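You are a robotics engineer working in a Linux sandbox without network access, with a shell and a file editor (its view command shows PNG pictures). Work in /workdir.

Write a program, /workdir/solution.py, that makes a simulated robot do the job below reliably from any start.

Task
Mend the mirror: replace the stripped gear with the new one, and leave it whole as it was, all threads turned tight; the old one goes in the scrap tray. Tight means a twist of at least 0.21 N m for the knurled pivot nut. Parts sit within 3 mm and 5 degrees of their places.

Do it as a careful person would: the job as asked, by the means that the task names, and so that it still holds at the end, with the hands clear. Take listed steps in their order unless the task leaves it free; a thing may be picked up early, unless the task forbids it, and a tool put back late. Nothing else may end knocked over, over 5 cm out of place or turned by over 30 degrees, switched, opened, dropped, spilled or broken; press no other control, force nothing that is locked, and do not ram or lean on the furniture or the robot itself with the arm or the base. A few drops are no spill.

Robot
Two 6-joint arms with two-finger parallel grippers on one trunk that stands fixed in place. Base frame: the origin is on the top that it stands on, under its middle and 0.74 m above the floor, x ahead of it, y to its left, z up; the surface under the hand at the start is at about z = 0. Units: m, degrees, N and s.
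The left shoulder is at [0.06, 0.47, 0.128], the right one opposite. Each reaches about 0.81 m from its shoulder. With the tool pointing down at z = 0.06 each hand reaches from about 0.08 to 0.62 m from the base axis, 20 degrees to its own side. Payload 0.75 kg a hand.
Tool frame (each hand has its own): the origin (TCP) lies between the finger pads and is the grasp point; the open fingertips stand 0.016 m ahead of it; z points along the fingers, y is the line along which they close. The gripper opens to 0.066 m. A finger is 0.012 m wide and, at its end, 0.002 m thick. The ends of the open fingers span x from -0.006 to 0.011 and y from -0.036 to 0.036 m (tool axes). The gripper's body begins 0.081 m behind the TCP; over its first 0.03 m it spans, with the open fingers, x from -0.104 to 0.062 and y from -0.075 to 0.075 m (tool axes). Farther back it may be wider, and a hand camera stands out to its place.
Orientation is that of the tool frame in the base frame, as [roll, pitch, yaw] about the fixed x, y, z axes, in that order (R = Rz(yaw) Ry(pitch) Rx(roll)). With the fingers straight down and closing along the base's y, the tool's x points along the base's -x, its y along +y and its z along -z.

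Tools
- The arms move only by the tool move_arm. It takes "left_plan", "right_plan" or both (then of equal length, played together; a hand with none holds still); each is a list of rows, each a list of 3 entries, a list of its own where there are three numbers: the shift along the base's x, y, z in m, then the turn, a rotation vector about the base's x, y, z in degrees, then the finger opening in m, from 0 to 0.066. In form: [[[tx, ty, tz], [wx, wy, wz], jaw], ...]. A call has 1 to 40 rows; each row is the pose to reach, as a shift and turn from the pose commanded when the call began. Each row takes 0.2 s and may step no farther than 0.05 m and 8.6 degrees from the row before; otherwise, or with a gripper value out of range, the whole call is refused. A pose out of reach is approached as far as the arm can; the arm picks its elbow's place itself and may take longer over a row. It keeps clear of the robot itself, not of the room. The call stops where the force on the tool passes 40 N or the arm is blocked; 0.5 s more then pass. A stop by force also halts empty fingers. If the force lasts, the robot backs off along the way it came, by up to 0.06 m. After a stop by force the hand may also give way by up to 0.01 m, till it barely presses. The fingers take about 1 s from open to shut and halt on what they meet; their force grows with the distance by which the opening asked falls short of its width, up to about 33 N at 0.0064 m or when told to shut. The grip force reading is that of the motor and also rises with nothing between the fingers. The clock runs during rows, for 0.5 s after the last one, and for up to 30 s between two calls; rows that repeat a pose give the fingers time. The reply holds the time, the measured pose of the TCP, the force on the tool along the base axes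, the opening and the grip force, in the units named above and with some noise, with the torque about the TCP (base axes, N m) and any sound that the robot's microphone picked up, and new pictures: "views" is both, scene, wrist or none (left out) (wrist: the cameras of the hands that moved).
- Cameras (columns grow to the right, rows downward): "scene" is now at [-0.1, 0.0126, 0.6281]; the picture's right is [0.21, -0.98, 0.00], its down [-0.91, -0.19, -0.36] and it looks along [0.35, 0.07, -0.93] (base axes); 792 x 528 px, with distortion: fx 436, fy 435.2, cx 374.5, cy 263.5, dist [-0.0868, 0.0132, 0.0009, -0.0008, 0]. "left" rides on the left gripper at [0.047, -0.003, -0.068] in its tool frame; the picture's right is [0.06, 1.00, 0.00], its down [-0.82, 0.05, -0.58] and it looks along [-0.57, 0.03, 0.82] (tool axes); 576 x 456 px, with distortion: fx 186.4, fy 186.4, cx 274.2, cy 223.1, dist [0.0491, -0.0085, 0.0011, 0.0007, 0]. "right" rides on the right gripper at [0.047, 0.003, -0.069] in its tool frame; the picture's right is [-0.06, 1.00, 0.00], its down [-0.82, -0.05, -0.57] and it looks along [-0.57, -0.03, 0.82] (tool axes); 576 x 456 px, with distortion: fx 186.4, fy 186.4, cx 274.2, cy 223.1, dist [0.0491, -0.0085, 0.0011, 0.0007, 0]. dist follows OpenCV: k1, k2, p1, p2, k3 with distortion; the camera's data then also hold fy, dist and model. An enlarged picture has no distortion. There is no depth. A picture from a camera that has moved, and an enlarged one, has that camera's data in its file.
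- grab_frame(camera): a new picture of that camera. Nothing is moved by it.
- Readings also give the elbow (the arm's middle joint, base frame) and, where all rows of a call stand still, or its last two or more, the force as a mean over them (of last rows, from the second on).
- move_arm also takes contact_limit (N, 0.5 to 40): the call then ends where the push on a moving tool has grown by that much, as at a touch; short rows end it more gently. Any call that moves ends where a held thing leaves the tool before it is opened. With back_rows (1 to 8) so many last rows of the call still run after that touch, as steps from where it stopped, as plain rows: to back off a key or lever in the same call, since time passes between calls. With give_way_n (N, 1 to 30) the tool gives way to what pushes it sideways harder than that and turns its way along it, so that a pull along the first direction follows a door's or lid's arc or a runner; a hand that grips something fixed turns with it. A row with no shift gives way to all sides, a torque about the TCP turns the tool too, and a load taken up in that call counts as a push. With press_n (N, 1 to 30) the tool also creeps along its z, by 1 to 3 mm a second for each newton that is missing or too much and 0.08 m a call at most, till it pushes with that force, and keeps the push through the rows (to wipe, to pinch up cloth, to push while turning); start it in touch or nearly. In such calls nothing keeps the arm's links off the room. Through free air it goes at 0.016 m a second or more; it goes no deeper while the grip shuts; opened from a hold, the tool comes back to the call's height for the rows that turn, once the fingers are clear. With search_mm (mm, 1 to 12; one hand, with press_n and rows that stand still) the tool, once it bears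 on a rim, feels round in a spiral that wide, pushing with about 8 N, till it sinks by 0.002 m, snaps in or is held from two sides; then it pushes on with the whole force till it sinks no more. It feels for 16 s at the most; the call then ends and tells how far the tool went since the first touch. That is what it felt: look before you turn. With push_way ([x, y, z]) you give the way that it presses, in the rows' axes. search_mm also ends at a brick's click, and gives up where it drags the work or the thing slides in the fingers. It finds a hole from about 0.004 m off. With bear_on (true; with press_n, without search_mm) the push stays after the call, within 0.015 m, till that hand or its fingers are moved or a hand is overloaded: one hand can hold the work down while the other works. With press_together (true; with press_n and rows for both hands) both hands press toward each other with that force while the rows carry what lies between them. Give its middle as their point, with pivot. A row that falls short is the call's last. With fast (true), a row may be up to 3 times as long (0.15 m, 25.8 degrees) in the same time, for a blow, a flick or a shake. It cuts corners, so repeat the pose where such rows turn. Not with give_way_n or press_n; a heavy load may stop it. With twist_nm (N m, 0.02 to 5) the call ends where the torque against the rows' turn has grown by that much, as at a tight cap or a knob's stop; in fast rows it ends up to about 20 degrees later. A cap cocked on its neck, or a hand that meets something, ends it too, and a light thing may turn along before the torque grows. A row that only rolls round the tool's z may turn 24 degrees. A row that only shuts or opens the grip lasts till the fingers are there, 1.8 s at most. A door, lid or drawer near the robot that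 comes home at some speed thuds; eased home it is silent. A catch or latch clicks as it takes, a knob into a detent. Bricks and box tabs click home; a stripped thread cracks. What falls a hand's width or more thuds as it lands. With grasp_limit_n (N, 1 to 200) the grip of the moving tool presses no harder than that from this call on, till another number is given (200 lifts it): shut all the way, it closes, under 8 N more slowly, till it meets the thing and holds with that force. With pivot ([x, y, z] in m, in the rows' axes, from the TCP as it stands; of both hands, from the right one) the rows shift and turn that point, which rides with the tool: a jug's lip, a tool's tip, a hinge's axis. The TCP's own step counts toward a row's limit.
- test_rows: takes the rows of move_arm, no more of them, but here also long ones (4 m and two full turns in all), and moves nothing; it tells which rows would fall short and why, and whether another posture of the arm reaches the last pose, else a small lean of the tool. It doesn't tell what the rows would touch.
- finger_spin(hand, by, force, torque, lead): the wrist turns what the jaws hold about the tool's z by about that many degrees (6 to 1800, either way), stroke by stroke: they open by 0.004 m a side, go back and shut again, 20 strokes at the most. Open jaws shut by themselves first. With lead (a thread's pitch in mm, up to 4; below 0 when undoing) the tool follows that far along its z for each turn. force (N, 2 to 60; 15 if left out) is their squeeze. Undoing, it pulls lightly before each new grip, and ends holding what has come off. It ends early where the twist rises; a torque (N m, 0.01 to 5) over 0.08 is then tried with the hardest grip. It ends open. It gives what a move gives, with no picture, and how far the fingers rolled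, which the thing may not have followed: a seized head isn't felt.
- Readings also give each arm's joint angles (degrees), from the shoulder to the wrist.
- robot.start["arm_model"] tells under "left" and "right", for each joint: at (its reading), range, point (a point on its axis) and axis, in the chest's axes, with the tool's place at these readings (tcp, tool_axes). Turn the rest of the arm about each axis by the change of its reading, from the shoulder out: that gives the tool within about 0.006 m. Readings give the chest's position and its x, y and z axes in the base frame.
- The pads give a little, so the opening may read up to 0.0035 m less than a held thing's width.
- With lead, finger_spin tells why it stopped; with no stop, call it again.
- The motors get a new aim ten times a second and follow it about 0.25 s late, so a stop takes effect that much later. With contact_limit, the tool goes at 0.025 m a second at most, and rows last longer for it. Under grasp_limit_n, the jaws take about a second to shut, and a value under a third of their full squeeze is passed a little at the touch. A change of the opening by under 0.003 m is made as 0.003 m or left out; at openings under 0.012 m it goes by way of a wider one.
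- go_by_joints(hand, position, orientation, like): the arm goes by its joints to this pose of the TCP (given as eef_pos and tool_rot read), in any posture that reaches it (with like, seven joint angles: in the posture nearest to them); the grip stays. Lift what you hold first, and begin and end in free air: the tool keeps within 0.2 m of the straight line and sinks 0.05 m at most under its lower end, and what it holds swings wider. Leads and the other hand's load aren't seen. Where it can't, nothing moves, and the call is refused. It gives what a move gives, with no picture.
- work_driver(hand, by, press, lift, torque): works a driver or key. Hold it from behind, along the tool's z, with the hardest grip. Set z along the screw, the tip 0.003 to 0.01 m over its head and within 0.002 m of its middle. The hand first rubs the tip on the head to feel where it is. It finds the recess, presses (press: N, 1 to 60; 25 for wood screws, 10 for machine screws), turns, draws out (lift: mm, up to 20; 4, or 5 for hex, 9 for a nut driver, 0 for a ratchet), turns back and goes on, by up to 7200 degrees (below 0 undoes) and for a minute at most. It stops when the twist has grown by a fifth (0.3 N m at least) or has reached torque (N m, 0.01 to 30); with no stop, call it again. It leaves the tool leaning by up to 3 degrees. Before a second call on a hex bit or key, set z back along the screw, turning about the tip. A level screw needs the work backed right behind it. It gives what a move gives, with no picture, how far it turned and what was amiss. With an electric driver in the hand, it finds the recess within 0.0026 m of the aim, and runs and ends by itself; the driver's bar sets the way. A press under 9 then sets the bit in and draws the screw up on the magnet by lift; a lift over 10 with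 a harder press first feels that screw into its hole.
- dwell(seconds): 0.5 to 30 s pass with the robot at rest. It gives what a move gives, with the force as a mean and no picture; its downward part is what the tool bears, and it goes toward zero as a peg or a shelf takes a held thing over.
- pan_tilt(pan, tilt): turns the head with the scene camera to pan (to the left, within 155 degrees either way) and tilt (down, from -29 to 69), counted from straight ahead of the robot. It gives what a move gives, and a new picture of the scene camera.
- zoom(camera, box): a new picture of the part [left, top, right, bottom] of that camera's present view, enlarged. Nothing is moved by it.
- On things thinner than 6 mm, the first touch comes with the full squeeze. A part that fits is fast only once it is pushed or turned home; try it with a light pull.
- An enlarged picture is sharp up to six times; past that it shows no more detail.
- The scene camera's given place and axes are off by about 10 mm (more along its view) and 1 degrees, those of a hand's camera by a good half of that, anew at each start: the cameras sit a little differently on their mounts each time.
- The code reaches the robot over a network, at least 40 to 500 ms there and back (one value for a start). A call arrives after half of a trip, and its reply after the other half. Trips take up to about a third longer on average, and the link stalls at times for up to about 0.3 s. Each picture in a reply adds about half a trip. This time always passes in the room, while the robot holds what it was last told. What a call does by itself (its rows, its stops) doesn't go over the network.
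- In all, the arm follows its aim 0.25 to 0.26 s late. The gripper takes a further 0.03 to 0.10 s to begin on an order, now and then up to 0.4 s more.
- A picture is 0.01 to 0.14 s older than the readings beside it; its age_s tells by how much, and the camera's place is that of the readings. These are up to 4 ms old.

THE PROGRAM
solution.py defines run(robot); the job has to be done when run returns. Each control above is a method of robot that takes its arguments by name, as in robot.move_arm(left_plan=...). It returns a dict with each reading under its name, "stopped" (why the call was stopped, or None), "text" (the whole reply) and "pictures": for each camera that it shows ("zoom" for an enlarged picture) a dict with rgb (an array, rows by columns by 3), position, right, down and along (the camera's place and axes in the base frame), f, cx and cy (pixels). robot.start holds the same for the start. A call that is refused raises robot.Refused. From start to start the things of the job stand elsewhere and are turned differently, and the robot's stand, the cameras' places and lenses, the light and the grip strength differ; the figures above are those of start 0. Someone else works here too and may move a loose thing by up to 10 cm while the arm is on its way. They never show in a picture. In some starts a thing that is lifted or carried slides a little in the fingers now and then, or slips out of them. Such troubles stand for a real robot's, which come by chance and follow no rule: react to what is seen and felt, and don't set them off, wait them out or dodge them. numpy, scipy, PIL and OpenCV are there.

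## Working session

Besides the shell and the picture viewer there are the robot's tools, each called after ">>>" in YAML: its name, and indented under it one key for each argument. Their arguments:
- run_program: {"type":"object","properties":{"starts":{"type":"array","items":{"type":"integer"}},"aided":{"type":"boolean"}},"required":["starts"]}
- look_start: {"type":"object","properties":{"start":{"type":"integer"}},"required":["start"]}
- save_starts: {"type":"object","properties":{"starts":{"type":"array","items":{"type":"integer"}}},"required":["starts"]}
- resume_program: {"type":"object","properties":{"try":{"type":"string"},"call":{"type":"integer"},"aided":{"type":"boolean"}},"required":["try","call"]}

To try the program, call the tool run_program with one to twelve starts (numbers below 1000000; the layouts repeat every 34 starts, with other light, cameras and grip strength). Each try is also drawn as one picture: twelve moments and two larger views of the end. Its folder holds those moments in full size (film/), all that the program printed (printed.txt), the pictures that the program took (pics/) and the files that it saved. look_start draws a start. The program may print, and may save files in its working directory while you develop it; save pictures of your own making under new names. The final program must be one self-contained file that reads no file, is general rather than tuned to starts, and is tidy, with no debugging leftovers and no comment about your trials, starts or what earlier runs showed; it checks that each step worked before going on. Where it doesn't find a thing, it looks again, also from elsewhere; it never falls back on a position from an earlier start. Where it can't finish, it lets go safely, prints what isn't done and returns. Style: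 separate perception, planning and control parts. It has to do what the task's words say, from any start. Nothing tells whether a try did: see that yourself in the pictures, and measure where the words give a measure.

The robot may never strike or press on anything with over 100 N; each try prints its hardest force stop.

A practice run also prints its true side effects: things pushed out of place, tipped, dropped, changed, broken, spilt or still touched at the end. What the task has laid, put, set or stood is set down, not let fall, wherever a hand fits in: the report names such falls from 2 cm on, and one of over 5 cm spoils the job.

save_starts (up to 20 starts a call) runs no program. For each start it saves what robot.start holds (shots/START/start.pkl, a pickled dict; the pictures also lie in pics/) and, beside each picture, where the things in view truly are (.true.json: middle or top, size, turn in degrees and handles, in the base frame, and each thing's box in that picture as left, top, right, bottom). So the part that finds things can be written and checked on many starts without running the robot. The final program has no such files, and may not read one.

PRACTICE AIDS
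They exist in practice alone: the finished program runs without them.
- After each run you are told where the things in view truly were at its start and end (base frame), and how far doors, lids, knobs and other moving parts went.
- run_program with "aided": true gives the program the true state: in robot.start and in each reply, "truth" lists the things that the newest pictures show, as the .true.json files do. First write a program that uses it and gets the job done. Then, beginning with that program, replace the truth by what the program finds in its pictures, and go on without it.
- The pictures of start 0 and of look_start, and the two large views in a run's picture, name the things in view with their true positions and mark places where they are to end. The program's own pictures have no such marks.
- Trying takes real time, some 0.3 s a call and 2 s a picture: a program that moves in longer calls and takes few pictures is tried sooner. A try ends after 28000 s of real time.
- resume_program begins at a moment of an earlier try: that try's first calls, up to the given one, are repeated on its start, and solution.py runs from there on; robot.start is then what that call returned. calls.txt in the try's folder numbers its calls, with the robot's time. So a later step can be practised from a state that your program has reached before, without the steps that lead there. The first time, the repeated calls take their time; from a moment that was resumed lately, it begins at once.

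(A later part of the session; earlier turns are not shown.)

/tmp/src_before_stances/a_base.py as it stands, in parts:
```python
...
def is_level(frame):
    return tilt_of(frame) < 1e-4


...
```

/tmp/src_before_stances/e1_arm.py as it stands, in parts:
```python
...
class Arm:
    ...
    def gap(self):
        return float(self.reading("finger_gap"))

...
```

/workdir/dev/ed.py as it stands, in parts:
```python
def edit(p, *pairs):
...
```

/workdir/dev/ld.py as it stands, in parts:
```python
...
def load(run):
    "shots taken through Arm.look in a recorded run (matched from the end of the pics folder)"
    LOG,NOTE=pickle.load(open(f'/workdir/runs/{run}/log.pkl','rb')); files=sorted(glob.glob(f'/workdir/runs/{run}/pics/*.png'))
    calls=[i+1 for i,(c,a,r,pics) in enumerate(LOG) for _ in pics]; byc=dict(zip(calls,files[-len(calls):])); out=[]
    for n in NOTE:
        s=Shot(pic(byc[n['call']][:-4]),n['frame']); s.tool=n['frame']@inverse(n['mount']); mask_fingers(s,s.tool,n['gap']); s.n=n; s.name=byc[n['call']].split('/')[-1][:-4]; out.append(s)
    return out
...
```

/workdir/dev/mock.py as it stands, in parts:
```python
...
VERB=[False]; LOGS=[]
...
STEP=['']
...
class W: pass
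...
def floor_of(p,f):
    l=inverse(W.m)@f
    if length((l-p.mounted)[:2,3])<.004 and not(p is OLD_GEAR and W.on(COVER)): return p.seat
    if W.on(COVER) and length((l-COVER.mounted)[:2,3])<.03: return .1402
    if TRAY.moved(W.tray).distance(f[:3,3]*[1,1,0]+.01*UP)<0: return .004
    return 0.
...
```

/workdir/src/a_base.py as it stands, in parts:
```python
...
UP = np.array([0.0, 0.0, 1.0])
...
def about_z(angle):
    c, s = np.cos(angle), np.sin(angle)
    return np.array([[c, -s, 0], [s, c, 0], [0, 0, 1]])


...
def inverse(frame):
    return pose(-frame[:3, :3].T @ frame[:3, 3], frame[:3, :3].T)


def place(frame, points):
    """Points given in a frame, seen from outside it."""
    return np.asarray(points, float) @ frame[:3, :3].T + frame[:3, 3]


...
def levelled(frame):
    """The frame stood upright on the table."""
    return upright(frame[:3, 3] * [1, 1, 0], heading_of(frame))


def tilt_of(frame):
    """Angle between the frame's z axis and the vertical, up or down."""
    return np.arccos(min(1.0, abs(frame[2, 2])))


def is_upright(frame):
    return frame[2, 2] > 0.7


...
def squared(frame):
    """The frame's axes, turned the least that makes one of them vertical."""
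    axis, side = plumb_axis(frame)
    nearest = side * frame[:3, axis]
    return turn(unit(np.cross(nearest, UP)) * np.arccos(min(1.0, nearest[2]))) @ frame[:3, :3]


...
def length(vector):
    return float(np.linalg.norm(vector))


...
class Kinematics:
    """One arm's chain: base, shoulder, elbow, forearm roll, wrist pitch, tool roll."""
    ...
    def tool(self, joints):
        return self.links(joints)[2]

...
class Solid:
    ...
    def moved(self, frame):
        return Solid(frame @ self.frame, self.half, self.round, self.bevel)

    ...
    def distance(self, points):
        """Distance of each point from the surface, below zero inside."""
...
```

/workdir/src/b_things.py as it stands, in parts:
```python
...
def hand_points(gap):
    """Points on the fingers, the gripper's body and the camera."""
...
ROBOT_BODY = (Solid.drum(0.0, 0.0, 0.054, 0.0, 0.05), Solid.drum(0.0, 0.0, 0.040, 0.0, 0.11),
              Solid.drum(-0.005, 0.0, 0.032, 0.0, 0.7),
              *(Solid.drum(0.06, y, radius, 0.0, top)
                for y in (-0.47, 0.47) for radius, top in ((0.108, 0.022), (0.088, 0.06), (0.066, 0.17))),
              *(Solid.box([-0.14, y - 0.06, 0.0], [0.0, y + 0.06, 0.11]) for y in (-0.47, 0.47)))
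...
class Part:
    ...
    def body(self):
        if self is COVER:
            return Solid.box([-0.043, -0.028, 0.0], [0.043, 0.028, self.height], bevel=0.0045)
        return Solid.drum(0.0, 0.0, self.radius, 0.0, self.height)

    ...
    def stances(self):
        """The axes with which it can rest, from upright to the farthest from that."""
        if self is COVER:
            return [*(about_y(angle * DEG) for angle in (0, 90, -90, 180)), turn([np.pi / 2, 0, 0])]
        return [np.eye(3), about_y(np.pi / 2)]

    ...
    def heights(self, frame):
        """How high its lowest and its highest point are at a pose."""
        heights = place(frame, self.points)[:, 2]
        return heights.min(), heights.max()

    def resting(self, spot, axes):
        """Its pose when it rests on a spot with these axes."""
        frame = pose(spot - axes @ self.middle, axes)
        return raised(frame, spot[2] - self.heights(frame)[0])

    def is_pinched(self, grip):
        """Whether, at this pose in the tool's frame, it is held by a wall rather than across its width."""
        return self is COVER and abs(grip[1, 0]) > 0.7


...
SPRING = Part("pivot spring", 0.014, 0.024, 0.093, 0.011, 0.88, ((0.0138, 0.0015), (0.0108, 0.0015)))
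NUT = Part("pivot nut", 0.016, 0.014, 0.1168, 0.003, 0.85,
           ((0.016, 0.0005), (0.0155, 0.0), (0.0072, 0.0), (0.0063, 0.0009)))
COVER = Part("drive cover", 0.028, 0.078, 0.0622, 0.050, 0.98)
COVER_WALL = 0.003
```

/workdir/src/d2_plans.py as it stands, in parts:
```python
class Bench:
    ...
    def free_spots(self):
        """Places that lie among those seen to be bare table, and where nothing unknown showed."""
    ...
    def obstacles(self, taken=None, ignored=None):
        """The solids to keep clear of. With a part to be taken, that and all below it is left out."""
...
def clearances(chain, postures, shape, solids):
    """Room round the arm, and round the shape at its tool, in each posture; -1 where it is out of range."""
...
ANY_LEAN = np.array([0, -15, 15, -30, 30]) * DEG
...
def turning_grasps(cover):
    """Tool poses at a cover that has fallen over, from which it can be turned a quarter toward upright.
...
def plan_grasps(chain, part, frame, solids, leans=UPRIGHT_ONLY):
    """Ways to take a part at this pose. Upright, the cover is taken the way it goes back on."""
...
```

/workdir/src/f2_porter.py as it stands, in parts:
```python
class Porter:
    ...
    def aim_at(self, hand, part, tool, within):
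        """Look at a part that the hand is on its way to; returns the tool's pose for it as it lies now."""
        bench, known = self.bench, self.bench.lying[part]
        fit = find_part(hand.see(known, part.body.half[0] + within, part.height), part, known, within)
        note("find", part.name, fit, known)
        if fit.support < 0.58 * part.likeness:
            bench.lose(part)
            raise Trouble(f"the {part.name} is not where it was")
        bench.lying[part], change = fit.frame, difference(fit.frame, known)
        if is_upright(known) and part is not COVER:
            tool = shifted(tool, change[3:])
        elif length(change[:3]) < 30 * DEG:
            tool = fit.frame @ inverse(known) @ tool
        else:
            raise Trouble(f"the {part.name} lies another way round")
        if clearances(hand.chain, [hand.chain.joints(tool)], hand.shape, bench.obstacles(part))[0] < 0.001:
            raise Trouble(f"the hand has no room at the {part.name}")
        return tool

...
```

```bash
cd /workdir && for f in rec.py mock.py tip.py drop.py ed.py ld.py; do echo "#### $f"; cat dev/$f; done
```

```text
#### rec.py


# ---------------- dev recording ----------------
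import pickle as _pk, base64 as _b64
np.set_printoptions(precision=4, suppress=True, linewidth=200)
LOG = []; NOTE = []; STATES = {}; TAG = ['']; BASE = [0]
_call = Link.call
def _logged(self, control, **a):
    r = _call(self, control, **a)
    LOG.append((control, a, {k: v for k, v in r.items() if k not in ('pictures', 'text')}, list(r.get('pictures', {}) or {})))
    for k in r:
        if 'out of reach' in k or 'fall short' in k: note('SHORT', control, str(r[k])[:110])
    if r.get('stopped'): note('STOP', str(r['stopped'])[:150])
    if r.get('heard'): note('SOUND', r['heard'])
    return r
Link.call = _logged
_look = Arm.look
def _looked(self, *a, **k):
    s = _look(self, *a, **k); s.call = len(LOG)
    NOTE.append(dict(call=len(LOG), arm=self.name, frame=s.frame.copy(), mount=self.mount.copy(), given=self.given_mount.copy(), gap=self.gap, offsets=self.offsets.copy(), tag=TAG[0], truth=self.link.readings.get('truth'),
        load=self.load and self.load.name, grip=None if self.load is None else self.grip.copy(), mirror=self.bench.mirror, mounted=[p.name for p in self.bench.mounted], lying={p.name: f for p, f in self.bench.lying.items()}))
    return s
Arm.look = _looked
def dump(): _pk.dump((LOG, NOTE), open('log.pkl', 'wb')); _pk.dump(STATES, open('states.pkl', 'wb'))
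def fmt(d): return '%s deg %s mm' % (np.degrees(d[:3]).round(1), (d[3:] * 1e3).round(1))
def truth(link, name):
    for r in [link.robot.start] + [l[2] for l in LOG][::-1][:0]:
        pass
    for r in [l[2] for l in LOG][::-1] + [link.robot.start]:
        for t in r.get('truth') or []:
            if t['name'].endswith(name): return t
FULL = []
def note(*a, quiet=False):
    out = []; a = list(a)
    while a:
        x = a.pop(0)
        if isinstance(x, Fit): out.append('%.2f/%d' % (x.support, x.seen)); out.append(fmt(difference(x.frame, a.pop(0))) if a else '')
        elif isinstance(x, np.ndarray) and x.shape == (6,): out.append(fmt(x))
        elif isinstance(x, float): out.append('%.4f' % x)
        else: out.append(str(x))
    line = '[%d] ' % (len(LOG) + BASE[0]) + ' '.join(out); FULL.append(line)
    if out[0] == 'TROUBLE': print(TAG[0], line)
_PARTS = {p.name: p for p in (OLD_GEAR, NEW_GEAR, RING, SPRING, NUT, COVER)}
_KEYS = ('aim', 'jaw', 'offsets', 'sag', 'mount', 'grip', 'anchored', 'resting', 'calibrated')
def mark(job, tag, index=0):
    b = job.bench; TAG[0] = tag; FULL.append('== %s call %d t %s' % (tag, len(LOG) + BASE[0], job.link.readings['clock']))
    if job.fitter is None: return
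    STATES[len(LOG) + BASE[0]] = _pk.dumps(dict(index=index, fitter=job.fitter.hand.name, mirror=b.mirror, tray=b.tray, clutter=[(s.frame, s.half, s.round, s.bevel) for s in b.clutter], table=b.table.astype(np.int8),
        mounted=[p.name for p in b.mounted], lying={p.name: f for p, f in b.lying.items()},
        hands=[dict({k: getattr(h, k) for k in _KEYS}, load=h.load and h.load.name) for h in job.hands]))
def restore(job, call, text):
    d = _pk.loads(_b64.b64decode(text)); b = job.bench; BASE[0] = call
    b.mirror, b.tray, b.clutter, b.table = d['mirror'], d['tray'], [Solid(*s) for s in d['clutter']], d['table'].astype(int)
    b.mounted = [_PARTS[n] for n in d['mounted']]; b.lying = {_PARTS[n]: f for n, f in d['lying'].items()}
    for h, s in zip(job.hands, d['hands']):
        h.__dict__.update(s); h.load = s['load'] and _PARTS[s['load']]
        if h.name == d['fitter']: job.fitter = Fitter(h, b, job.lookout)
    return d['index']
def run(robot):
    job = Repair(robot)
    try:
        if 'RESUME' in globals():
            index = restore(job, *RESUME); steps = list(job.steps()); job.steps = lambda: steps[index:globals().get('UNTIL')]
        job.carry_out()
    finally:
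        dump(); open('notes.txt', 'w').write('\n'.join(FULL) + '\n')
#### mock.py
"""kinematic mock: whole job with perception replaced by truth; finds planning dead ends. usage: mock.py k0 k1 (k<20: known layouts, else random)"""
exec(open('/workdir/dev/ld.py').read())
VERB=[False]; LOGS=[]
def note(*a,quiet=False):
    if a[0]=='TROUBLE': LOGS.append('%s: %s'%(STEP[0],a[1]))
STEP=['']
def mark(job,name,index=0): STEP[0]=name
def layout(k):
    if k<20: return pickle.load(open('/workdir/dev/layouts.pkl','rb'))[k]
    r=np.random.default_rng(k)
    while True:
        if r.random()<.5: m=upright([r.choice([.135,.135,.185,.115]),r.choice([0,.1,.1,.2,.05,.15,.25]),0],-np.pi/2)
        else: m=upright([r.choice([.115,.165,.215,.265]),r.choice([-.05,-.1,-.15,-.2,-.25,0]),0],np.pi/2)
        tray=m@upright([r.uniform(.25,.43),r.uniform(-.13,.13),0],r.uniform(-40,40)*DEG); gear=m@upright([r.uniform(-.27,.16),r.uniform(-.14,.14),0])
        board=m@upright([r.uniform(-.08,.09),r.uniform(.13,.29),0],np.pi/2+r.uniform(-20,20)*DEG)
        if heading_of(m)>0: board=m@upright([r.uniform(-.08,.09),m[0,3]+r.uniform(.08,.2),0],np.pi/2+r.uniform(-20,20)*DEG)
        sol=[*ROBOT_BODY,*(s.moved(m) for s in MIRROR_BODY),*(s.moved(board) for s in BOARD)]; g=gear[:3,3]
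        fl=place(tray,grid([-.065,0,.065],[-.05,0,.05],[.014]))
        if min(s.distance(g+.007*UP) for s in sol+[TRAY.moved(tray)])<.045 or min(s.distance(fl).min() for s in sol)<.01 or min(g[0],tray[0,3])<0.0: continue
        if min(s.moved(board).distance(place(m,grid([-.11,0,.1,.27],[-.06,.06],[.01,.1]))).min() for s in BOARD)<.03: continue
        if HEAD.moved(m).distance(tray[:3,3]+.1*UP)<.035: continue
        sh=Kinematics(1 if heading_of(m)<0 else -1).shoulder
        if length((m[:3,3]-sh)[:2])>.5 or length((tray[:3,3]-sh*[1,-1,1])[:2])>.45 or length((g-sh)[:2])>.5: continue
        return m,tray,gear,board
REAL=dict(spot_mirror=spot_mirror,spot_board=spot_board)
class W: pass
class Robot:
    class Refused(Exception): pass
    def __init__(s):
        s.cmd={'left':hanging([.33,.44,.3],np.pi),'right':hanging([.3,-.47,.32],np.pi)}; s.gap={'left':.066,'right':.066}; s.held={}; s.calls=0; s.worst=(1,''); s.start=s.reply(); s.rows=0
    def reply(s):
        s.calls+=1; r={'stopped':None,'clock':0,'pictures':{k:None for k in('left','right','scene','zoom')}}
        for h,p in s.cmd.items():
            r.update({h+'_eef_pos':p[:3,3],h+'_tool_rot':Rotation.from_matrix(p[:3,:3]).as_euler('xyz',degrees=True),h+'_finger_gap':s.gap[h],h+'_joint angles':np.zeros(7),h+'_contact_force':np.zeros(3),h+'_ft_torque':np.zeros(3)})
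        return r
    def __getattr__(s,n): return lambda **a:s.reply()
    def move_arm(s,**a):
        h='left' if 'left_plan' in a else 'right'; K=Kinematics(1 if h=='left' else -1); c0=s.cmd[h]; P=[]; prev=np.zeros(6)
        for t,w,j in a[h+'_plan']:
            d=np.r_[np.array(w)*DEG,t]; roll=abs(unit(turn_vector(turn(d[:3])@turn(prev[:3]).T))@c0[:3,2])>.99
            if length(d[3:]-prev[3:])>.05 or length(turn_vector(turn(d[:3])@turn(prev[:3]).T))>(24 if roll else 8.6)*DEG: raise s.Refused('row too long')
            prev=d; P.append(K.joints(nudged(c0,d))); s.rows+=1
        s.cmd[h]=tool=K.tool(P[-1])
        if length((tool-nudged(c0,d))[:3,3])>.002: LOGS.append('%s: short by %.3f'%(STEP[0],length((tool-nudged(c0,d))[:3,3])))
        if h in s.held:
            p,g=s.held[h]; W.parts[p]=tool@g
            if j>0: del s.held[h]; W.parts[p]=W.settle(p,W.parts[p]); s.gap[h]=j
        elif j==0:
            p=min(W.parts,key=lambda p:length(place(W.parts[p],(p.grip_height+.016)*UP)-tool[:3,3])); s.held[h]=(p,inverse(tool)@W.parts[p]); s.gap[h]=2*p.radius-.001
        else: s.gap[h]=j
        sol=[*ROBOT_BODY,*(x.moved(W.m) for x in MIRROR_BODY if x in(HEAD,BRACKET,SAIL,PLATE)),*(x.moved(W.tray) for x in TRAY_WALLS),*([] if W.board is None else (x.moved(W.board) for x in BOARD))]
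        P=P[::2]+P[-1:]; room=clearances(K,P,hand_points(s.gap[h]),sol).min()
        if room<s.worst[0]: s.worst=(room,STEP[0])
        return s.reply()
def floor_of(p,f):
    l=inverse(W.m)@f
    if length((l-p.mounted)[:2,3])<.004 and not(p is OLD_GEAR and W.on(COVER)): return p.seat
    if W.on(COVER) and length((l-COVER.mounted)[:2,3])<.03: return .1402
    if TRAY.moved(W.tray).distance(f[:3,3]*[1,1,0]+.01*UP)<0: return .004
    return 0.
W.on=lambda p:length((inverse(W.m)@W.parts[p]-p.mounted)[:3,3])<.004
W.settle=lambda p,f:levelled(f,floor_of(p,f))
class Shot:
    def __init__(s,*a): s.frame=np.eye(4)
    given_frame=staticmethod(lambda p:np.eye(4))
    def mask_out(s,*a): pass
    def within(s,f): s.tool=f; return s
Arm.look=lambda s,points=None:Shot(); Arm.calibrate_camera=lambda s:True; Arm.aim_for=lambda s,j,m=0:s.chain.tool(j); Arm.anchor=lambda s:(setattr(s,'aim',s.read_pose),setattr(s,'anchored',True))
zoom_box=lambda *a:None; Hand.level_by=lambda s,seen,*a:seen
spot_mirror=lambda *a:W.m; spot_board=lambda *a:W.board; spot_tray=lambda *a:W.tray
find_mirror=fit_mirror=lambda *a:Fit(W.m,.9,200); find_part=lambda shot,p,*a,**k:Fit(W.parts[p],.9,200); spot_likely_places=lambda shot,p,*a:[W.parts[p][:3,3]]
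fit_held=lambda shot,p,g:Fit(inverse(shot.tool)@W.parts[p],.9,200); height_on_post=lambda shot,m,p:p.seat if W.on(p) else None
def spot_bare_table(shot,solids):
    x0,x1=(-.085,.7) if heading_of(W.m)<0 else(-.4,W.m[0,3]+.225); eye=np.array([-.1,0,.628]); around=np.vstack([circle(r,0,8)[:,:3] for r in(.015,.032)]); P=(WORK_AREA[:,None]+around).reshape(-1,3)
    hid=np.any([s.grown(.012).hides(eye,P) for s in solids if s.top<.6],0).reshape(len(WORK_AREA),-1); off=((P[:,0]<x0)|(P[:,0]>x1)).reshape(len(WORK_AREA),-1)
    return np.where((off&~hid).any(1),-1,~hid.any(1))
def feel_down(s,goal,h=0):
    f=s.pose@s.grip; d=f[2,3]-s.load.radius*np.sin(tilt_of(f))-(.127 if s.load is NUT and floor_of(NUT,f)>.1 else floor_of(s.load,f)); s.line_to(raised(s.pose,-min(d,s.pose[2,3]-goal[2,3]))); return s.pose[2,3]-goal[2,3]
Hand.feel_down=feel_down
def unscrew(s,height,may_be_loose):
    h=s.hand; lo,hi=plan_strokes(h.chain,h.pose,s.bench.obstacles(NUT)); W.info.append('stroke %.0f'%np.degrees(hi-lo)); s.regrip_nut(hi,height,200); h.roll_to(lo)
def screw_on(s):
    h=s.hand; lo,hi=plan_strokes(h.chain,h.pose,s.bench.obstacles()); h.roll_to(hi); s.bench.mounted.append(NUT); s.regrip_nut(lo,NUT.seat,18)
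Fitter.unscrew=unscrew; Fitter.screw_on=screw_on; Fitter.press_cover=lambda s:None
def trial(k):
    W.m,W.tray,gear,W.board=layout(k); W.parts={p:W.m@p.mounted for p in(OLD_GEAR,RING,SPRING,NUT,COVER)}; W.parts[NEW_GEAR]=gear; W.info=[]; LOGS.clear()
    r=Robot(); t0=time.time(); job=Repair(r); import io,contextlib; o=io.StringIO()
    with contextlib.redirect_stdout(o): job.carry_out()
    ok=o.getvalue().startswith('The mirror'); I=inverse(W.m)
    print(k,'OK ' if ok else 'BAD',W.m[:2,3].round(2),'tray',(I@W.tray)[:2,3].round(2),'gear',(I@gear)[:2,3].round(2),'calls',r.calls,'rows',r.rows,'room %.0f'%(r.worst[0]*1e3),r.worst[1][:18],*W.info,'%.0fs'%(time.time()-t0),list(dict.fromkeys(LOGS)) or '',flush=True)
    return job
if __name__=='__main__':
    for a in sys.argv[1:]:
        for k in(range(*map(int,a.split(':'))) if ':' in a else [int(a)]): trial(k)
#### tip.py

# ---------------- dev: lay parts on their sides ----------------
_mark = mark
def mark(job, tag, index=0):
    part = {'take off the thrust ring': SPRING, 'take off the pivot spring': NUT}.get(tag)
    if part and DROPS['rng'].random() < (.4 if part is SPRING else .2) and part in job.bench.lying and is_level(job.bench.lying[part]):
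        hand, b = job.fitter.hand, job.bench; TAG[0] = 'tip'; DROPS['used'].add('tip')
        try:
            job.porter.pick_up(hand, part, job.porter.choose_grasp(part, (hand, np.array([38, -38]) * DEG))[1])
            tool = plan_releases(hand.chain, part, hand.grip, b.last_seen[part][:3, 3] * [1, 1, 0], b.obstacles(), np.array([76, -76]) * DEG)[0]
            if tool.room < .004: job.porter.park(hand, hand, UPRIGHT_ONLY)
            else: job.porter.set_down(hand, tool.tool) if not hand.travel(raised(tool.tool, .04)) else 0; b.lose(part); DROPS['last'] = part; note('TIPPED', part.name); job.locate(part)
        except Trouble as t: note('TROUBLE', 'in tip', t)
    _mark(job, tag, index)
#### drop.py

# ---------------- dev: induced drops ----------------
DROPS = dict(at=None, used=set(), rng=None, chance=globals().get('CHANCE', lambda tag: 0.22))
_rise = Hand.rise
def _armed_rise(self, *a, **k):
    if DROPS['rng'] is None: DROPS['rng'] = np.random.default_rng(int(self.lens.rgb[::9, ::9].sum()) + globals().get('SEED', 0))
    r = DROPS['rng']
    if self.load is not None and TAG[0] not in DROPS['used']:
        DROPS['used'].add(TAG[0])
        if r.random() < DROPS['chance'](TAG[0]): DROPS['at'] = self.link.readings['clock'] + r.uniform(0.8, 4.0)
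    return _rise(self, *a, **k)
Hand.rise = _armed_rise
_feel = Hand.feel_down
def _unarmed(self, *a, **k):
    DROPS['at'] = None
    return _feel(self, *a, **k)
Hand.feel_down = _unarmed
_send = Arm.send
def _dropping(self, aims, **o):
    if self.load is not None and DROPS['at'] is not None:
        k = max(0, int((DROPS['at'] - self.link.readings['clock']) / .2) - 5)
        if k < min(len(aims), 34):
            DROPS['at'] = None; batch = (aims + [aims[-1]] * 4)[:k + 4]; plan = self.plan_for(batch); self.jaw = min(WIDE_OPEN, 2 * self.load.radius + .008)
            for row in plan[self.name + '_plan'][k:]: row[2] = self.jaw
            self.link.call('move_arm', **plan); self.aim = batch[-1]; self.anchored = False
            here = place(inverse(self.bench.mirror), (self.pose @ self.grip)[:3, 3]); note('DROP', self.load.name, 'near', here.round(3))
            DROPS['last'] = self.load
            return 'dropped'
    return _send(self, aims, **o)
Arm.send = _dropping
_locate = Repair.locate
def _located(self, part):
    try:
        _locate(self, part)
    finally:
        if DROPS.pop('last', None) is part:
            seen = [t for l in LOG[::-1][:40] for t in l[2].get('truth') or [] if t['name'].endswith(part.name)]
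            true = place(inverse(self.bench.mirror), seen[0]['centre']).round(3) if seen else None
            mine = 'post' if part in self.bench.mounted else place(inverse(self.bench.mirror) @ self.bench.lying[part], part.height / 2 * UP).round(3) if part in self.bench.lying else None
            line = 'FELL %s true %s size %s found %s' % (part.name, true, seen and seen[0].get('size'), mine); note(line); print(line)
Repair.locate = _located
#### ed.py
def edit(p, *pairs):
    p='/workdir/'+p; s=open(p).read()
    for a,b in pairs:
        if isinstance(a,tuple):
            i=s.index(a[0]); j=s.index(a[1],i) if a[1] else len(s); s=s[:i]+b+s[j:]
        else:
            assert a in s,(p,a); s=s.replace(a,b)
    open(p,'w').write(s)
#### ld.py
"""load src modules into one namespace + dev helpers"""
import glob,json,pickle,sys,time
for _f in sorted(glob.glob('/workdir/src/*.py')): exec(compile(open(_f).read(),_f,'exec'))
np.set_printoptions(precision=4,suppress=True,linewidth=180)
def pic(path):
    j=json.load(open(path+'.json')); j['rgb']=cv2.imread(path+'.png')[:,:,::-1].copy(); return j
def rpy(v): return Rotation.from_euler('xyz',v,degrees=True).as_matrix()
def canvas(shot,scale=1,gamma=.7):
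    im=(255*(shot.rgb/255.)**gamma).astype(np.uint8); im[~shot.free]=im[~shot.free]//2+np.array([60,0,60],np.uint8)
    return cv2.resize(im,None,fx=scale,fy=scale,interpolation=cv2.INTER_CUBIC)
def dots(im,px,scale=1,col=(0,255,0),r=1):
    for p in px:
        if abs(p).max()<5000: cv2.circle(im,tuple(np.round(((p+.5)*scale-.5)*16).astype(int).tolist()),int(16*r),col,-1,cv2.LINE_AA,4)
    return im
def sheet(ims,cols,path='/tmp/m.png',labels=None):
    h=max(i.shape[0] for i in ims); w=max(i.shape[1] for i in ims); rows=-(-len(ims)//cols); S=np.zeros((rows*h,cols*w,3),np.uint8)
    for k,i in enumerate(ims):
        if labels: cv2.putText(i,str(labels[k]),(4,14),cv2.FONT_HERSHEY_SIMPLEX,.45,(0,255,255),1,cv2.LINE_AA)
        S[k//cols*h:k//cols*h+i.shape[0],k%cols*w:k%cols*w+i.shape[1]]=i
    cv2.imwrite(path,S[:,:,::-1])
def fmt(d): return '%s deg %s mm'%(np.degrees(d[:3]).round(2),(d[3:]*1e3).round(1))
def load(run):
    "shots taken through Arm.look in a recorded run (matched from the end of the pics folder)"
    LOG,NOTE=pickle.load(open(f'/workdir/runs/{run}/log.pkl','rb')); files=sorted(glob.glob(f'/workdir/runs/{run}/pics/*.png'))
    calls=[i+1 for i,(c,a,r,pics) in enumerate(LOG) for _ in pics]; byc=dict(zip(calls,files[-len(calls):])); out=[]
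    for n in NOTE:
        s=Shot(pic(byc[n['call']][:-4]),n['frame']); s.tool=n['frame']@inverse(n['mount']); mask_fingers(s,s.tool,n['gap']); s.n=n; s.name=byc[n['call']].split('/')[-1][:-4]; out.append(s)
    return out
def overlay(s,outline_of,frame,scale=1):
    O,px,n=visible_edges(s,outline_of,frame); im=canvas(s,scale)
    if len(O):
        off,st=s.edges_near(px,n,O[:,6],2); ok=(st>.02)&(abs(off)<1.2); dots(im,px[ok],scale); dots(im,px[~ok],scale,(255,0,0))
    return im
PARTS={p.name:p for p in(OLD_GEAR,NEW_GEAR,RING,SPRING,NUT,COVER)}
def by_call(run,base=0): return {s.n['call']+base:s for s in load(run)}
QUIET=[False]
def note(*a,quiet=False):
    if not QUIET[0] and not quiet: print('  ',*[('%.2f/%d'%(x.support,x.seen) if isinstance(x,Fit) else '' if isinstance(x,np.ndarray) else '%.4f'%x if isinstance(x,float) else x) for x in a],end='')
```

```bash
cd /workdir && for f in t_pics.py t_hand.py t_tone.py show.py state.py; do echo "#### $f"; cat dev/$f; done; ls; df -h . | tail -1
```

```text
#### t_pics.py
from ld import *
ims=[];labels=[]
for a in sys.argv[1:]:
    run,calls=a.split(':'); S=by_call(run)
    for c in map(int,calls.split(',')):
        if c in S: ims.append(cv2.resize(canvas(S[c]),None,fx=.7,fy=.7,interpolation=cv2.INTER_AREA)); labels.append('%s %d'%(run[-7:],c))
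sheet(ims,4,labels=labels)
#### t_hand.py
exec(open('/workdir/dev/ld.py').read())
def bench_of(run,call):
    d=pickle.loads(pickle.load(open(f'/workdir/runs/{run}/states.pkl','rb'))[call]); b=Bench()
    b.mirror,b.tray,b.clutter,b.table=d['mirror'],d['tray'],[Solid(*s) for s in d['clutter']],d['table'].astype(int)
    b.mounted=[PARTS[n] for n in d['mounted']]; b.lying={PARTS[n]:f for n,f in d['lying'].items()}
    return b,d
if __name__=='__main__':
  L=pickle.load(open('/workdir/dev/layouts.pkl','rb'))
  for run,call,k in (('027_start18',558,18),('027_start52',478,18),('027_start9',503,9)):
    b,d=bench_of(run,call); m,tray,gear,board=L[k]
    est=b.clutter[1].frame@inverse(BOARD[1].frame)
    print(run,'mirror',b.mirror[:3,3],np.degrees(heading_of(b.mirror)),'true',m[:3,3],'board',est[:3,3],np.degrees(heading_of(est)),'true',board[:3,3],np.degrees(heading_of(board)),'tray',b.tray[:3,3])
    top=b.mirror@raised(COVER.mounted,COVER.height); R=Kinematics(-1)
    print(' top',top[:3,3],'reach',length((top[:3,3]-R.shoulder)[:2]))
    for name,sol in (('all',[s for s in b.obstacles() if s.top>top[2,3]+.008]),('noboard',[s for s in b.obstacles() if s.top>top[2,3]+.008 and s not in b.clutter]),('none',[])):
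        c=plan_grasps(R,OLD_GEAR,top,sol,ANY_LEAN)[:3]; print(' ',name,[(round(x.room,4),np.degrees(R.joints(x.tool)).round(0).tolist(),round(np.degrees(tilt_of(x.tool)))) for x in c])
  for k in range(20):
    m,tray,gear,board=L[k]; print(k,m[:2,3].round(3),round(np.degrees(heading_of(m))),'tray',tray[:2,3].round(3),round(np.degrees(heading_of(tray))),'gear',gear[:2,3].round(3),'board',None if board is None else (board[:2,3].round(3),round(np.degrees(heading_of(board)))))
#### t_tone.py
from ld import *
import os
QUIET[0]=True
def tones(shot,frame,axis,sign):
    half=COVER.body.half; P=grid(*[np.linspace(-.7,.7,7)]*3)*half; P[:,axis]=sign*half[axis]; F=frame@COVER.body.frame
    px=shot.project(place(F,P)); t=shot.tone[shot.cells(px[shot.shows(px)])].mean(1); e=place(inverse(F),shot.eye)
    return (np.median(t) if len(t)>50 else np.nan), (sign*e[axis]-half[axis])/length(e)
top,side=[],[]
for d in sorted(glob.glob('/workdir/runs/02[78]_*')):
    run=os.path.basename(d); T=open(d+'/notes.txt').read(); LOG,NOTE=pickle.load(open(d+'/log.pkl','rb'))
    import re
    calls=[int(m[1]) for m in re.finditer(r'\[(\d+)\] (?:find|search) drive cover (1.00|0.9)',T)]
    if not calls: continue
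    S=by_call(run); o=[]
    for c in calls:
        if c not in S: continue
        nxt=[n for n in NOTE if n['call']>c and 'drive cover' in n['lying']][:1] or [S[c].n]
        if nxt[0]['call']>c+4: nxt=[S[c].n]
        if 'drive cover' not in nxt[0]['lying']: continue
        f=nxt[0]['lying']['drive cover']; r=[tones(S[c],f,a,s) for a,s in((2,1),(0,1),(0,-1),(1,1),(1,-1))]
        o.append('%.2f'%r[0][0]+''.join('(%.2f)'%t for t,v in r[1:] if v>.08))
    print(run[-8:],*o)
#### show.py
from ld import *
run=sys.argv[1]; LOG,NOTE=pickle.load(open(f'/workdir/runs/{run}/log.pkl','rb')); base=int(sys.argv[2]); rng=[tuple(map(int,a.split('-'))) for a in sys.argv[3:]]
aim={}; 
for i,(c,a,r,p) in enumerate(LOG):
    n=i+1+base
    if c!='move_arm' and c not in('finger_spin','dwell'): continue
    h='left' if 'left_plan' in a or a.get('hand')=='left' else 'right'
    if any(lo<=n<=hi for lo,hi in rng):
        rows=a.get(h+'_plan',[[[0]*3,[0]*3,0]]); last=rows[-1]
        print(n,'t%.1f'%r['clock'],len(rows),'d',(np.array(last[0])*1e3).round(1),np.round(last[1],1),'p',(np.array(r[h+'_eef_pos'])*1e3).round(1),'F',r[h+'_contact_force'],'T',r[h+'_ft_torque'][2],'g',r[h+'_finger_gap'],r[h+'_gripper_force'],'roll',r[h+'_joint angles'][-1],{k:v for k,v in a.items() if 'plan' not in k} or '',(r['stopped'] or '')[:40])
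#### state.py
import sys,pickle,base64
run,call=sys.argv[1],int(sys.argv[2]); S=pickle.load(open(f'/workdir/runs/{run}/states.pkl','rb'))
open('/workdir/dev/st.py','w').write('RESUME = (%d, %r)\n'%(call,base64.b64encode(S[call]).decode()))
build.sh
dev
pics
runs
shots
solution.py
src
start0
/dev/vda        252G  3.9G   78G   5% /
```

```bash
cd /workdir && python3 - <<'E'
import sys; sys.path.insert(0,'dev')
from ed import edit
edit('dev/tip.py',('is_level(','is_upright('))
edit('dev/mock.py',
 ("W.settle=lambda p,f:levelled(f,floor_of(p,f))","W.settle=lambda p,f:p.resting(np.r_[place(f,p.middle)[:2],floor_of(p,f)],squared(f))\nis_reversed=lambda *a:False"),
 ("p=min(W.parts,key=lambda p:length(place(W.parts[p],(p.grip_height+.016)*UP)-tool[:3,3])); s.held[h]=(p,inverse(tool)@W.parts[p]); s.gap[h]=2*p.radius-.001",
  "p=min(W.parts,key=lambda p:length(place(W.parts[p],(p.grip_height+.016)*UP if is_upright(W.parts[p]) else p.middle)-tool[:3,3])); g=inverse(tool)@W.parts[p]; s.held[h]=(p,g); s.gap[h]=(COVER_WALL if p.is_pinched(g) else 2*p.radius)-.001"),
 ("d=f[2,3]-s.load.radius*np.sin(tilt_of(f))-(","d=s.load.heights(f)[0]-("),
 ("def mark(job,name,index=0): STEP[0]=name",
  """def mark(job,name,index=0):
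    STEP[0]=name; b=job.bench
    if name=='put on the drive cover' and W.stance is not None:
        r=np.random.default_rng(W.k*7+W.stance); sp=b.free_spots(); sol=b.obstacles(COVER)
        for _ in range(500):
            spot=sp[r.integers(len(sp))]; f=COVER.resting(spot,about_z(r.uniform(-np.pi,np.pi))@COVER.stances[W.stance])
            if length(spot-W.m[:3,3])<.2 and min(s.distance(place(f,COVER.points)).min() for s in sol)>.01: break
        W.parts[COVER]=f; b.lying[COVER]=f.copy(); W.info.append('stance %d at %s %.0f'%(W.stance,place(inverse(W.m),spot)[:2].round(2),np.degrees(np.arctan2(*(inverse(W.m)@f)[1::-1,[0,2,2,0,2][W.stance]]))))"""),
 ("def trial(k):\n","def trial(k,stance=None):\n    W.k,W.stance=k,stance\n"),
 ("    for a in sys.argv[1:]:\n        for k in(range(*map(int,a.split(':'))) if ':' in a else [int(a)]): trial(k)",
  "    for a in sys.argv[1:]:\n        a,*st=a.split('s')\n        for k in(range(*map(int,a.split(':'))) if ':' in a else [int(a)]): trial(k,int(st[0]) if st else None)"),
)
E
tail -c 200 src/f1_lookout.py | cat -A | tail -4; head -3 src/f2_porter.py | cat -A; timeout 550 python3 dev/mock.py 0 0s1 0s3 0s4 2>&1 | tail -30
```

```text
ard + 0.15 * UP, np.arctan2(outward[1], outward[0]))$
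        if is_reversed(hand.see(cover, COVER.body.half[0] + 0.02, COVER.height), cover):$
            self.bench.lying[COVER] = cover @ COVER.flip$
$
$
$
class Porter:$
0 OK  [0.14 0.1 ] tray [0.26 0.09] gear [-0.15 -0.06] calls 166 rows 959 room -0 put on the new gea stroke 220 10s 
0 OK  [0.14 0.1 ] tray [0.26 0.09] gear [-0.15 -0.06] calls 182 rows 1094 room -0 put on the new gea stroke 220 stance 1 at [-0.1  -0.13] -179 14s 
0 OK  [0.14 0.1 ] tray [0.26 0.09] gear [-0.15 -0.06] calls 194 rows 1168 room -0 put on the new gea stroke 220 stance 3 at [-0.1  -0.13] 18 18s 
0 OK  [0.14 0.1 ] tray [0.26 0.09] gear [-0.15 -0.06] calls 211 rows 1289 room -0 put on the new gea stroke 220 stance 4 at [-0.12 -0.15] 89 23s 
```

```bash
cd /workdir && python3 - <<'E'
import sys; sys.path.insert(0,'dev')
from ed import edit
edit('dev/mock.py',("        if room<s.worst[0]: s.worst=(room,STEP[0])",
"""        if room<s.worst[0]: s.worst=(room,STEP[0])
        if VERB[0] and room<.006:
            c=np.array([clearances(K,P,hand_points(s.gap[h]),[x]) for x in sol]); i,j=np.unravel_index(c.argmin(),c.shape); print(s.calls,STEP[0],'room %.4f'%room,'solid',i-len(ROBOT_BODY),'row',j,len(P),place(inverse(W.m),K.tool(P[j])[:3,3]),np.degrees(P[j]).round(0),s.gap[h])"""),
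("if __name__=='__main__':\n","if __name__=='__main__':\n    if sys.argv[1]=='-v': VERB[0]=sys.argv.pop(1)\n"))
E
timeout 550 python3 dev/mock.py -v 0 2>&1 | tail -30
```

```text
0 BAD [0.14 0.1 ] tray [0.26 0.09] gear [-0.15 -0.06] calls 166 rows 959 room -0 put on the new gea stroke 220 11s 
```

```bash
cd /workdir && sed -i "s/np.degrees(P\[j\]).round(0),s.gap\[h\])/np.degrees(P[j]).round(0),s.gap[h],file=sys.stderr)/" dev/mock.py && timeout 550 python3 dev/mock.py -v 0 2>&1 | tail -30; diff /tmp/src_before_stances/d2_plans.py src/d2_plans.py | head -80
```

```text
67 take off the stripped gear room -0.0000 solid 3 row 1 3 [0.002 0.    0.089] [-79.   9. 106.   0.  65.  11.] 0.057999999999999996
68 take off the stripped gear room -0.0000 solid 3 row 0 2 [0.002 0.    0.089] [-79.   9. 106.   0.  65.  11.] 0.039
86 put on the new gear room -0.0000 solid 3 row 3 5 [0.002 0.    0.089] [-79.   9. 106.   0.  65.  11.] 0.039
87 put on the new gear room -0.0000 solid 3 row 0 2 [0.002 0.    0.089] [-79.   9. 106.   0.  65.  11.] 0.039
88 put on the new gear room -0.0000 solid 3 row 0 2 [0.002 0.    0.089] [-79.   9. 106.   0.  65.  11.] 0.057999999999999996
89 put on the new gear room 0.0037 solid 3 row 0 6 [0.0019 0.     0.0927] [-79.   9. 105.   0.  66.  11.] 0.057999999999999996
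162 lay the stripped gear in the scrap tray room 0.0053 solid 5 row 0 2 [0.2676 0.1205 0.025 ] [ 57.  13. 115.   0.  52.  27.] 0.049
163 lay the stripped gear in the scrap tray room 0.0054 solid 5 row 0 5 [0.2676 0.1205 0.0281] [ 57.  12. 115.   0.  53.  27.] 0.049
0 OK  [0.14 0.1 ] tray [0.26 0.09] gear [-0.15 -0.06] calls 166 rows 959 room -0 put on the new gea stroke 220 10s 
42,43c42,43
<     def standing(self, frame):
<         """The pose at which a part that is let go at this one comes to stand."""
---
>     def spot_under(self, point):
>         """The place on the table, the tray's floor or the mirror that lies under a point."""
49,50c49,50
<         under = [floor for floor in floors if np.all(abs(place(inverse(floor.frame), frame[:3, 3])) < floor.half + UP)]
<         return levelled(frame, max((floor.top for floor in under), default=0.0))
---
>         under = [floor.top for floor in floors if np.all(abs(place(inverse(floor.frame), point)) < floor.half + UP)]
>         return np.r_[point[:2], max(under, default=0.0)]
52c52,56
<     def obstacles(self, besides=None):
---
>     def standing(self, part, frame):
>         """The pose at which a part that is let go at this one comes to rest."""
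>         return part.resting(self.spot_under(place(frame, part.middle)), squared(frame))
> 
>     def obstacles(self, taken=None, ignored=None):
56,57c60,61
<         solids += [part.body.moved(self.mirror @ part.mounted) for part in self.mounted if part is not besides]
<         solids += [part.body.moved(frame) for part, frame in self.lying.items() if part is not besides]
---
>         solids += [part.body.moved(self.mirror @ part.mounted) for part in self.mounted if part is not taken]
>         solids += [part.body.moved(frame) for part, frame in self.lying.items() if part not in (taken, ignored)]
60c64
<         floor = self.lying[besides][2, 3] if besides in self.lying else 0.0
---
>         floor = taken.heights(self.lying[taken])[0] if taken in self.lying else 0.0
74c78
<     room = np.full(len(postures), AMPLE_ROOM)
---
>     room = np.minimum(AMPLE_ROOM, hand[:, shape[:, 2] < -0.055, 2].min(1))
113c117
<     for detour, height, reach in product(detours, (0.13, 0.19, 0.25, 0.32, 0.38), (1.0, 0.33)):
---
>     for detour, height, reach in product(detours, (0.13, 0.16, 0.19, 0.22, 0.26, 0.32, 0.38), (1.0, 0.33)):
149d152
< STEEPEST_LEAN = 40 * DEG
161c164
<     room = np.where(tools[:, 2, 2] < -np.cos(STEEPEST_LEAN), clearances(chain, postures, shape, solids), -1.0)
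---
>     room = clearances(chain, postures, shape, solids)
173a177,200
> def turning_grasps(cover):
>     """Tool poses at a cover that has fallen over, from which it can be turned a quarter toward upright.
> 
>     On its broad side it is too wide for the fingers, so they pinch an end wall through the opening.
>     """
>     def tool_at(position, up, way, camera_side):
>         closing = camera_side * unit(np.cross(way, up))
>         return pose(position, np.c_[np.cross(closing, way), closing, way])
> 
>     along, top, middle = cover[:3, 0], cover[:3, 2], place(cover, COVER.middle)
>     if plumb_axis(cover)[0] == 1:
>         way = np.sin(50 * DEG) * top - np.cos(50 * DEG) * UP
>         tips = cover[:3, 3] + 0.014 * top - 0.011 * UP
>         return [tool_at(tips + side * 0.042 * along - TIP_AHEAD * way, UP, way, -1) for side in (-1, 1)]
>     next_ups = [top] if plumb_axis(cover)[0] == 0 else [along, -along]
>     ways = [-np.sin(lean * DEG) * next_up - np.cos(lean * DEG) * UP for next_up in next_ups for lean in (38, 45, 52)]
>     return [tool_at(middle - 0.014 * way, UP, way, 1) for way in ways]
> 
> 
> def run_up(part, frame, tool):
>     """The tool's own shift to where it comes down, to go on along its axis from there to a grasp."""
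>     return pose([0, 0, -0.035 if part.is_pinched(inverse(tool) @ frame) else 0.0])
> 
> 
176c203
<     if part is COVER or is_level(frame):
---
>     if is_upright(frame):
180a208,209
>     elif part is COVER:
>         tools = turning_grasps(frame)
182,184c211,229
<         tools = [end @ tool_on(part, np.arctan2(way * end[2, 1], way * end[2, 0]), way * lean * DEG)
<                  for end in (frame, frame @ part.flip) for lean in (55, 65) for way in (-1, 1)]
<     return rank_tools(chain, tools, hand_points(part.opening), solids)
```

```bash
cd /workdir && cat > /tmp/t1.py <<'E'
exec(open('/workdir/dev/ld.py').read())
for i,st in enumerate(COVER.stances[1:],1):
    f=COVER.resting(np.array([.2,.3,0]),st)
    for t in turning_grasps(f)[:6:2 if i!=4 else 1]:
        g=inverse(t)@f; nxt=next(k for k,a in enumerate(COVER.stances) if a[2]@g[2,:3]<-.3)
        print(i,'tcp',t[:3,3],'x',t[:3,0].round(2),'z',t[:3,2].round(2),'pinched',COVER.is_pinched(g),'next',nxt,'low %.3f'%place(t,hand_points(.066))[:,2].min(), 'dist %.4f'%COVER.body.moved(f).distance(place(t,hand_points(.066)[-130:])).min())
K=Kinematics(1)
for p in (SPRING,NUT):
    f=p.resting(np.array([.2,.3,0]),p.stances[1])
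    for c in plan_grasps(K,p,f,[],ANY_LEAN):
        t=c.tool; print(p.name,'tcp',t[:3,3],'x',t[:3,0].round(2),'z',t[:3,2].round(2),'room %.3f'%c.room,'low %.3f'%place(t,hand_points(.046))[:,2].min())
E
python3 /tmp/t1.py; (timeout 570 python3 dev/mock.py 1:10 > /tmp/m1.txt 2>&1 &) ; timeout 570 python3 dev/mock.py 10:20 > /tmp/m2.txt 2>&1; sleep 20; cat /tmp/m1.txt /tmp/m2.txt
```

```text
1 tcp [0.2086 0.3    0.054 ] x [-0.79  0.    0.62] z [-0.62 -0.   -0.79] pinched False next 0 low 0.041 dist 0.0390
1 tcp [0.211  0.3    0.0516] x [-0.62  0.    0.79] z [-0.79 -0.   -0.62] pinched False next 0 low 0.020 dist 0.0405
2 tcp [0.1914 0.3    0.054 ] x [0.79 0.   0.62] z [ 0.62 -0.   -0.79] pinched False next 0 low 0.041 dist 0.0390
2 tcp [0.189  0.3    0.0516] x [0.62 0.   0.79] z [ 0.79 -0.   -0.62] pinched False next 0 low 0.020 dist 0.0405
3 tcp [0.1914 0.3    0.05  ] x [0.79 0.   0.62] z [ 0.62 -0.   -0.79] pinched False next 2 low 0.037 dist 0.0397
3 tcp [0.189  0.3    0.0476] x [0.62 0.   0.79] z [ 0.79 -0.   -0.62] pinched False next 2 low 0.016 dist 0.0391
3 tcp [0.2099 0.3    0.0489] x [-0.71  0.    0.71] z [-0.71  0.   -0.71] pinched False next 1 low 0.033 dist 0.0390
4 tcp [0.158  0.3373 0.0273] x [-0.    0.64 -0.77] z [ 0.   -0.77 -0.64] pinched True next 3 low 0.010 dist 0.0638
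4 tcp [0.242  0.3373 0.0273] x [-0.    0.64 -0.77] z [ 0.   -0.77 -0.64] pinched True next 3 low 0.010 dist 0.0638
pivot spring tcp [0.2099 0.3    0.024 ] x [-0.91  0.    0.42] z [-0.42 -0.   -0.91] room 0.030 low 0.009
pivot spring tcp [0.1901 0.3    0.024 ] x [ 0.91 -0.    0.42] z [ 0.42  0.   -0.91] room 0.030 low 0.009
pivot spring tcp [0.2115 0.3    0.0227] x [-0.82  0.    0.57] z [-0.57 -0.   -0.82] room 0.029 low 0.009
pivot spring tcp [0.1885 0.3    0.0227] x [ 0.82 -0.    0.57] z [ 0.57  0.   -0.82] room 0.029 low 0.009
pivot spring tcp [0.1937 0.3    0.0257] x [-0.91  0.   -0.42] z [ 0.42  0.   -0.91] room 0.030 low 0.008
pivot spring tcp [0.1918 0.3    0.025 ] x [-0.82  0.   -0.57] z [ 0.57  0.   -0.82] room 0.030 low 0.007
pivot spring tcp [0.2063 0.3    0.0257] x [ 0.91 -0.   -0.42] z [-0.42 -0.   -0.91] room 0.030 low 0.008
pivot spring tcp [0.2082 0.3    0.025 ] x [ 0.82 -0.   -0.57] z [-0.57 -0.   -0.82] room 0.030 low 0.007
pivot nut tcp [0.2051 0.3    0.0269] x [-0.91  0.    0.42] z [-0.42 -0.   -0.91] room 0.030 low 0.012
pivot nut tcp [0.2069 0.3    0.0258] x [-0.82  0.    0.57] z [-0.57 -0.   -0.82] room 0.030 low 0.012
pivot nut tcp [0.1949 0.3    0.0269] x [ 0.91 -0.    0.42] z [ 0.42  0.   -0.91] room 0.030 low 0.012
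pivot nut tcp [0.1931 0.3    0.0258] x [ 0.82 -0.    0.57] z [ 0.57  0.   -0.82] room 0.030 low 0.012
pivot nut tcp [0.1949 0.3    0.0269] x [-0.91  0.   -0.42] z [ 0.42  0.   -0.91] room 0.030 low 0.009
pivot nut tcp [0.1931 0.3    0.0258] x [-0.82  0.   -0.57] z [ 0.57  0.   -0.82] room 0.030 low 0.008
pivot nut tcp [0.2051 0.3    0.0269] x [ 0.91 -0.   -0.42] z [-0.42 -0.   -0.91] room 0.030 low 0.009
pivot nut tcp [0.2069 0.3    0.0258] x [ 0.82 -0.   -0.57] z [-0.57 -0.   -0.82] room 0.030 low 0.008
1 OK  [0.14 0.1 ] tray [ 0.31 -0.01] gear [0.03 0.14] calls 166 rows 997 room -0 put on the new gea stroke 220 12s 
2 OK  [0.14 0.  ] tray [0.32 0.11] gear [-0.2  -0.08] calls 180 rows 1108 room -0 put on the new gea stroke 220 66s 
3 OK  [0.14 0.1 ] tray [0.26 0.12] gear [-0.15  0.06] calls 166 rows 959 room -0 put on the new gea stroke 220 13s 
4 OK  [0.14 0.1 ] tray [ 0.34 -0.09] gear [-0.16 -0.1 ] calls 166 rows 1015 room -0 put on the new gea stroke 220 19s 
5 OK  [ 0.16 -0.15] tray [0.28 0.05] gear [-0.2   0.03] calls 168 rows 1100 room -0 put on the new gea stroke 220 17s 
6 OK  [ 0.16 -0.1 ] tray [ 0.32 -0.03] gear [-0.23  0.07] calls 167 rows 1008 room -0 put on the new gea stroke 220 12s 
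7 OK  [0.14 0.1 ] tray [ 0.31 -0.13] gear [-0.15 -0.11] calls 166 rows 1054 room -0 put on the new gea stroke 220 32s 
8 OK  [0.14 0.1 ] tray [0.3  0.12] gear [-0.17 -0.09] calls 166 rows 988 room -0 put on the new gea stroke 220 34s 
10 OK  [ 0.12 -0.05] tray [ 0.32 -0.11] gear [-0.17  0.06] calls 166 rows 998 room -0 put on the new gea stroke 190 16s 
11 OK  [ 0.22 -0.15] tray [0.37 0.07] gear [ 0.01 -0.12] calls 166 rows 1006 room -0 put on the new gea stroke 220 15s 
12 OK  [0.14 0.2 ] tray [0.41 0.01] gear [ 0.05 -0.09] calls 182 rows 1071 room -0 put on the new gea stroke 220 25s 
13 OK  [0.14 0.1 ] tray [ 0.33 -0.01] gear [-0.15 -0.06] calls 166 rows 1004 room -0 put on the new gea stroke 220 13s 
14 OK  [ 0.16 -0.1 ] tray [0.34 0.05] gear [ 0.15 -0.11] calls 180 rows 1085 room -0 put on the new gea stroke 220 17s 
15 OK  [0.14 0.  ] tray [ 0.27 -0.07] gear [-0.24  0.07] calls 168 rows 1015 room -0 put on the new gea stroke 220 10s 
16 OK  [ 0.22 -0.15] tray [0.42 0.07] gear [-0.25 -0.04] calls 166 rows 990 room -0 put on the new gea stroke 220 16s 
17 OK  [ 0.16 -0.1 ] tray [0.37 0.11] gear [-0.21 -0.12] calls 166 rows 1023 room -0 put on the new gea stroke 220 15s 
18 OK  [0.14 0.1 ] tray [ 0.3  -0.07] gear [-0.26  0.05] calls 181 rows 1180 room -0 put on the new gea stroke 220 57s 
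19 OK  [ 0.16 -0.25] tray [0.39 0.04] gear [-0.1  -0.09] calls 166 rows 1061 room -0 put on the new gea stroke 220 16s 
```

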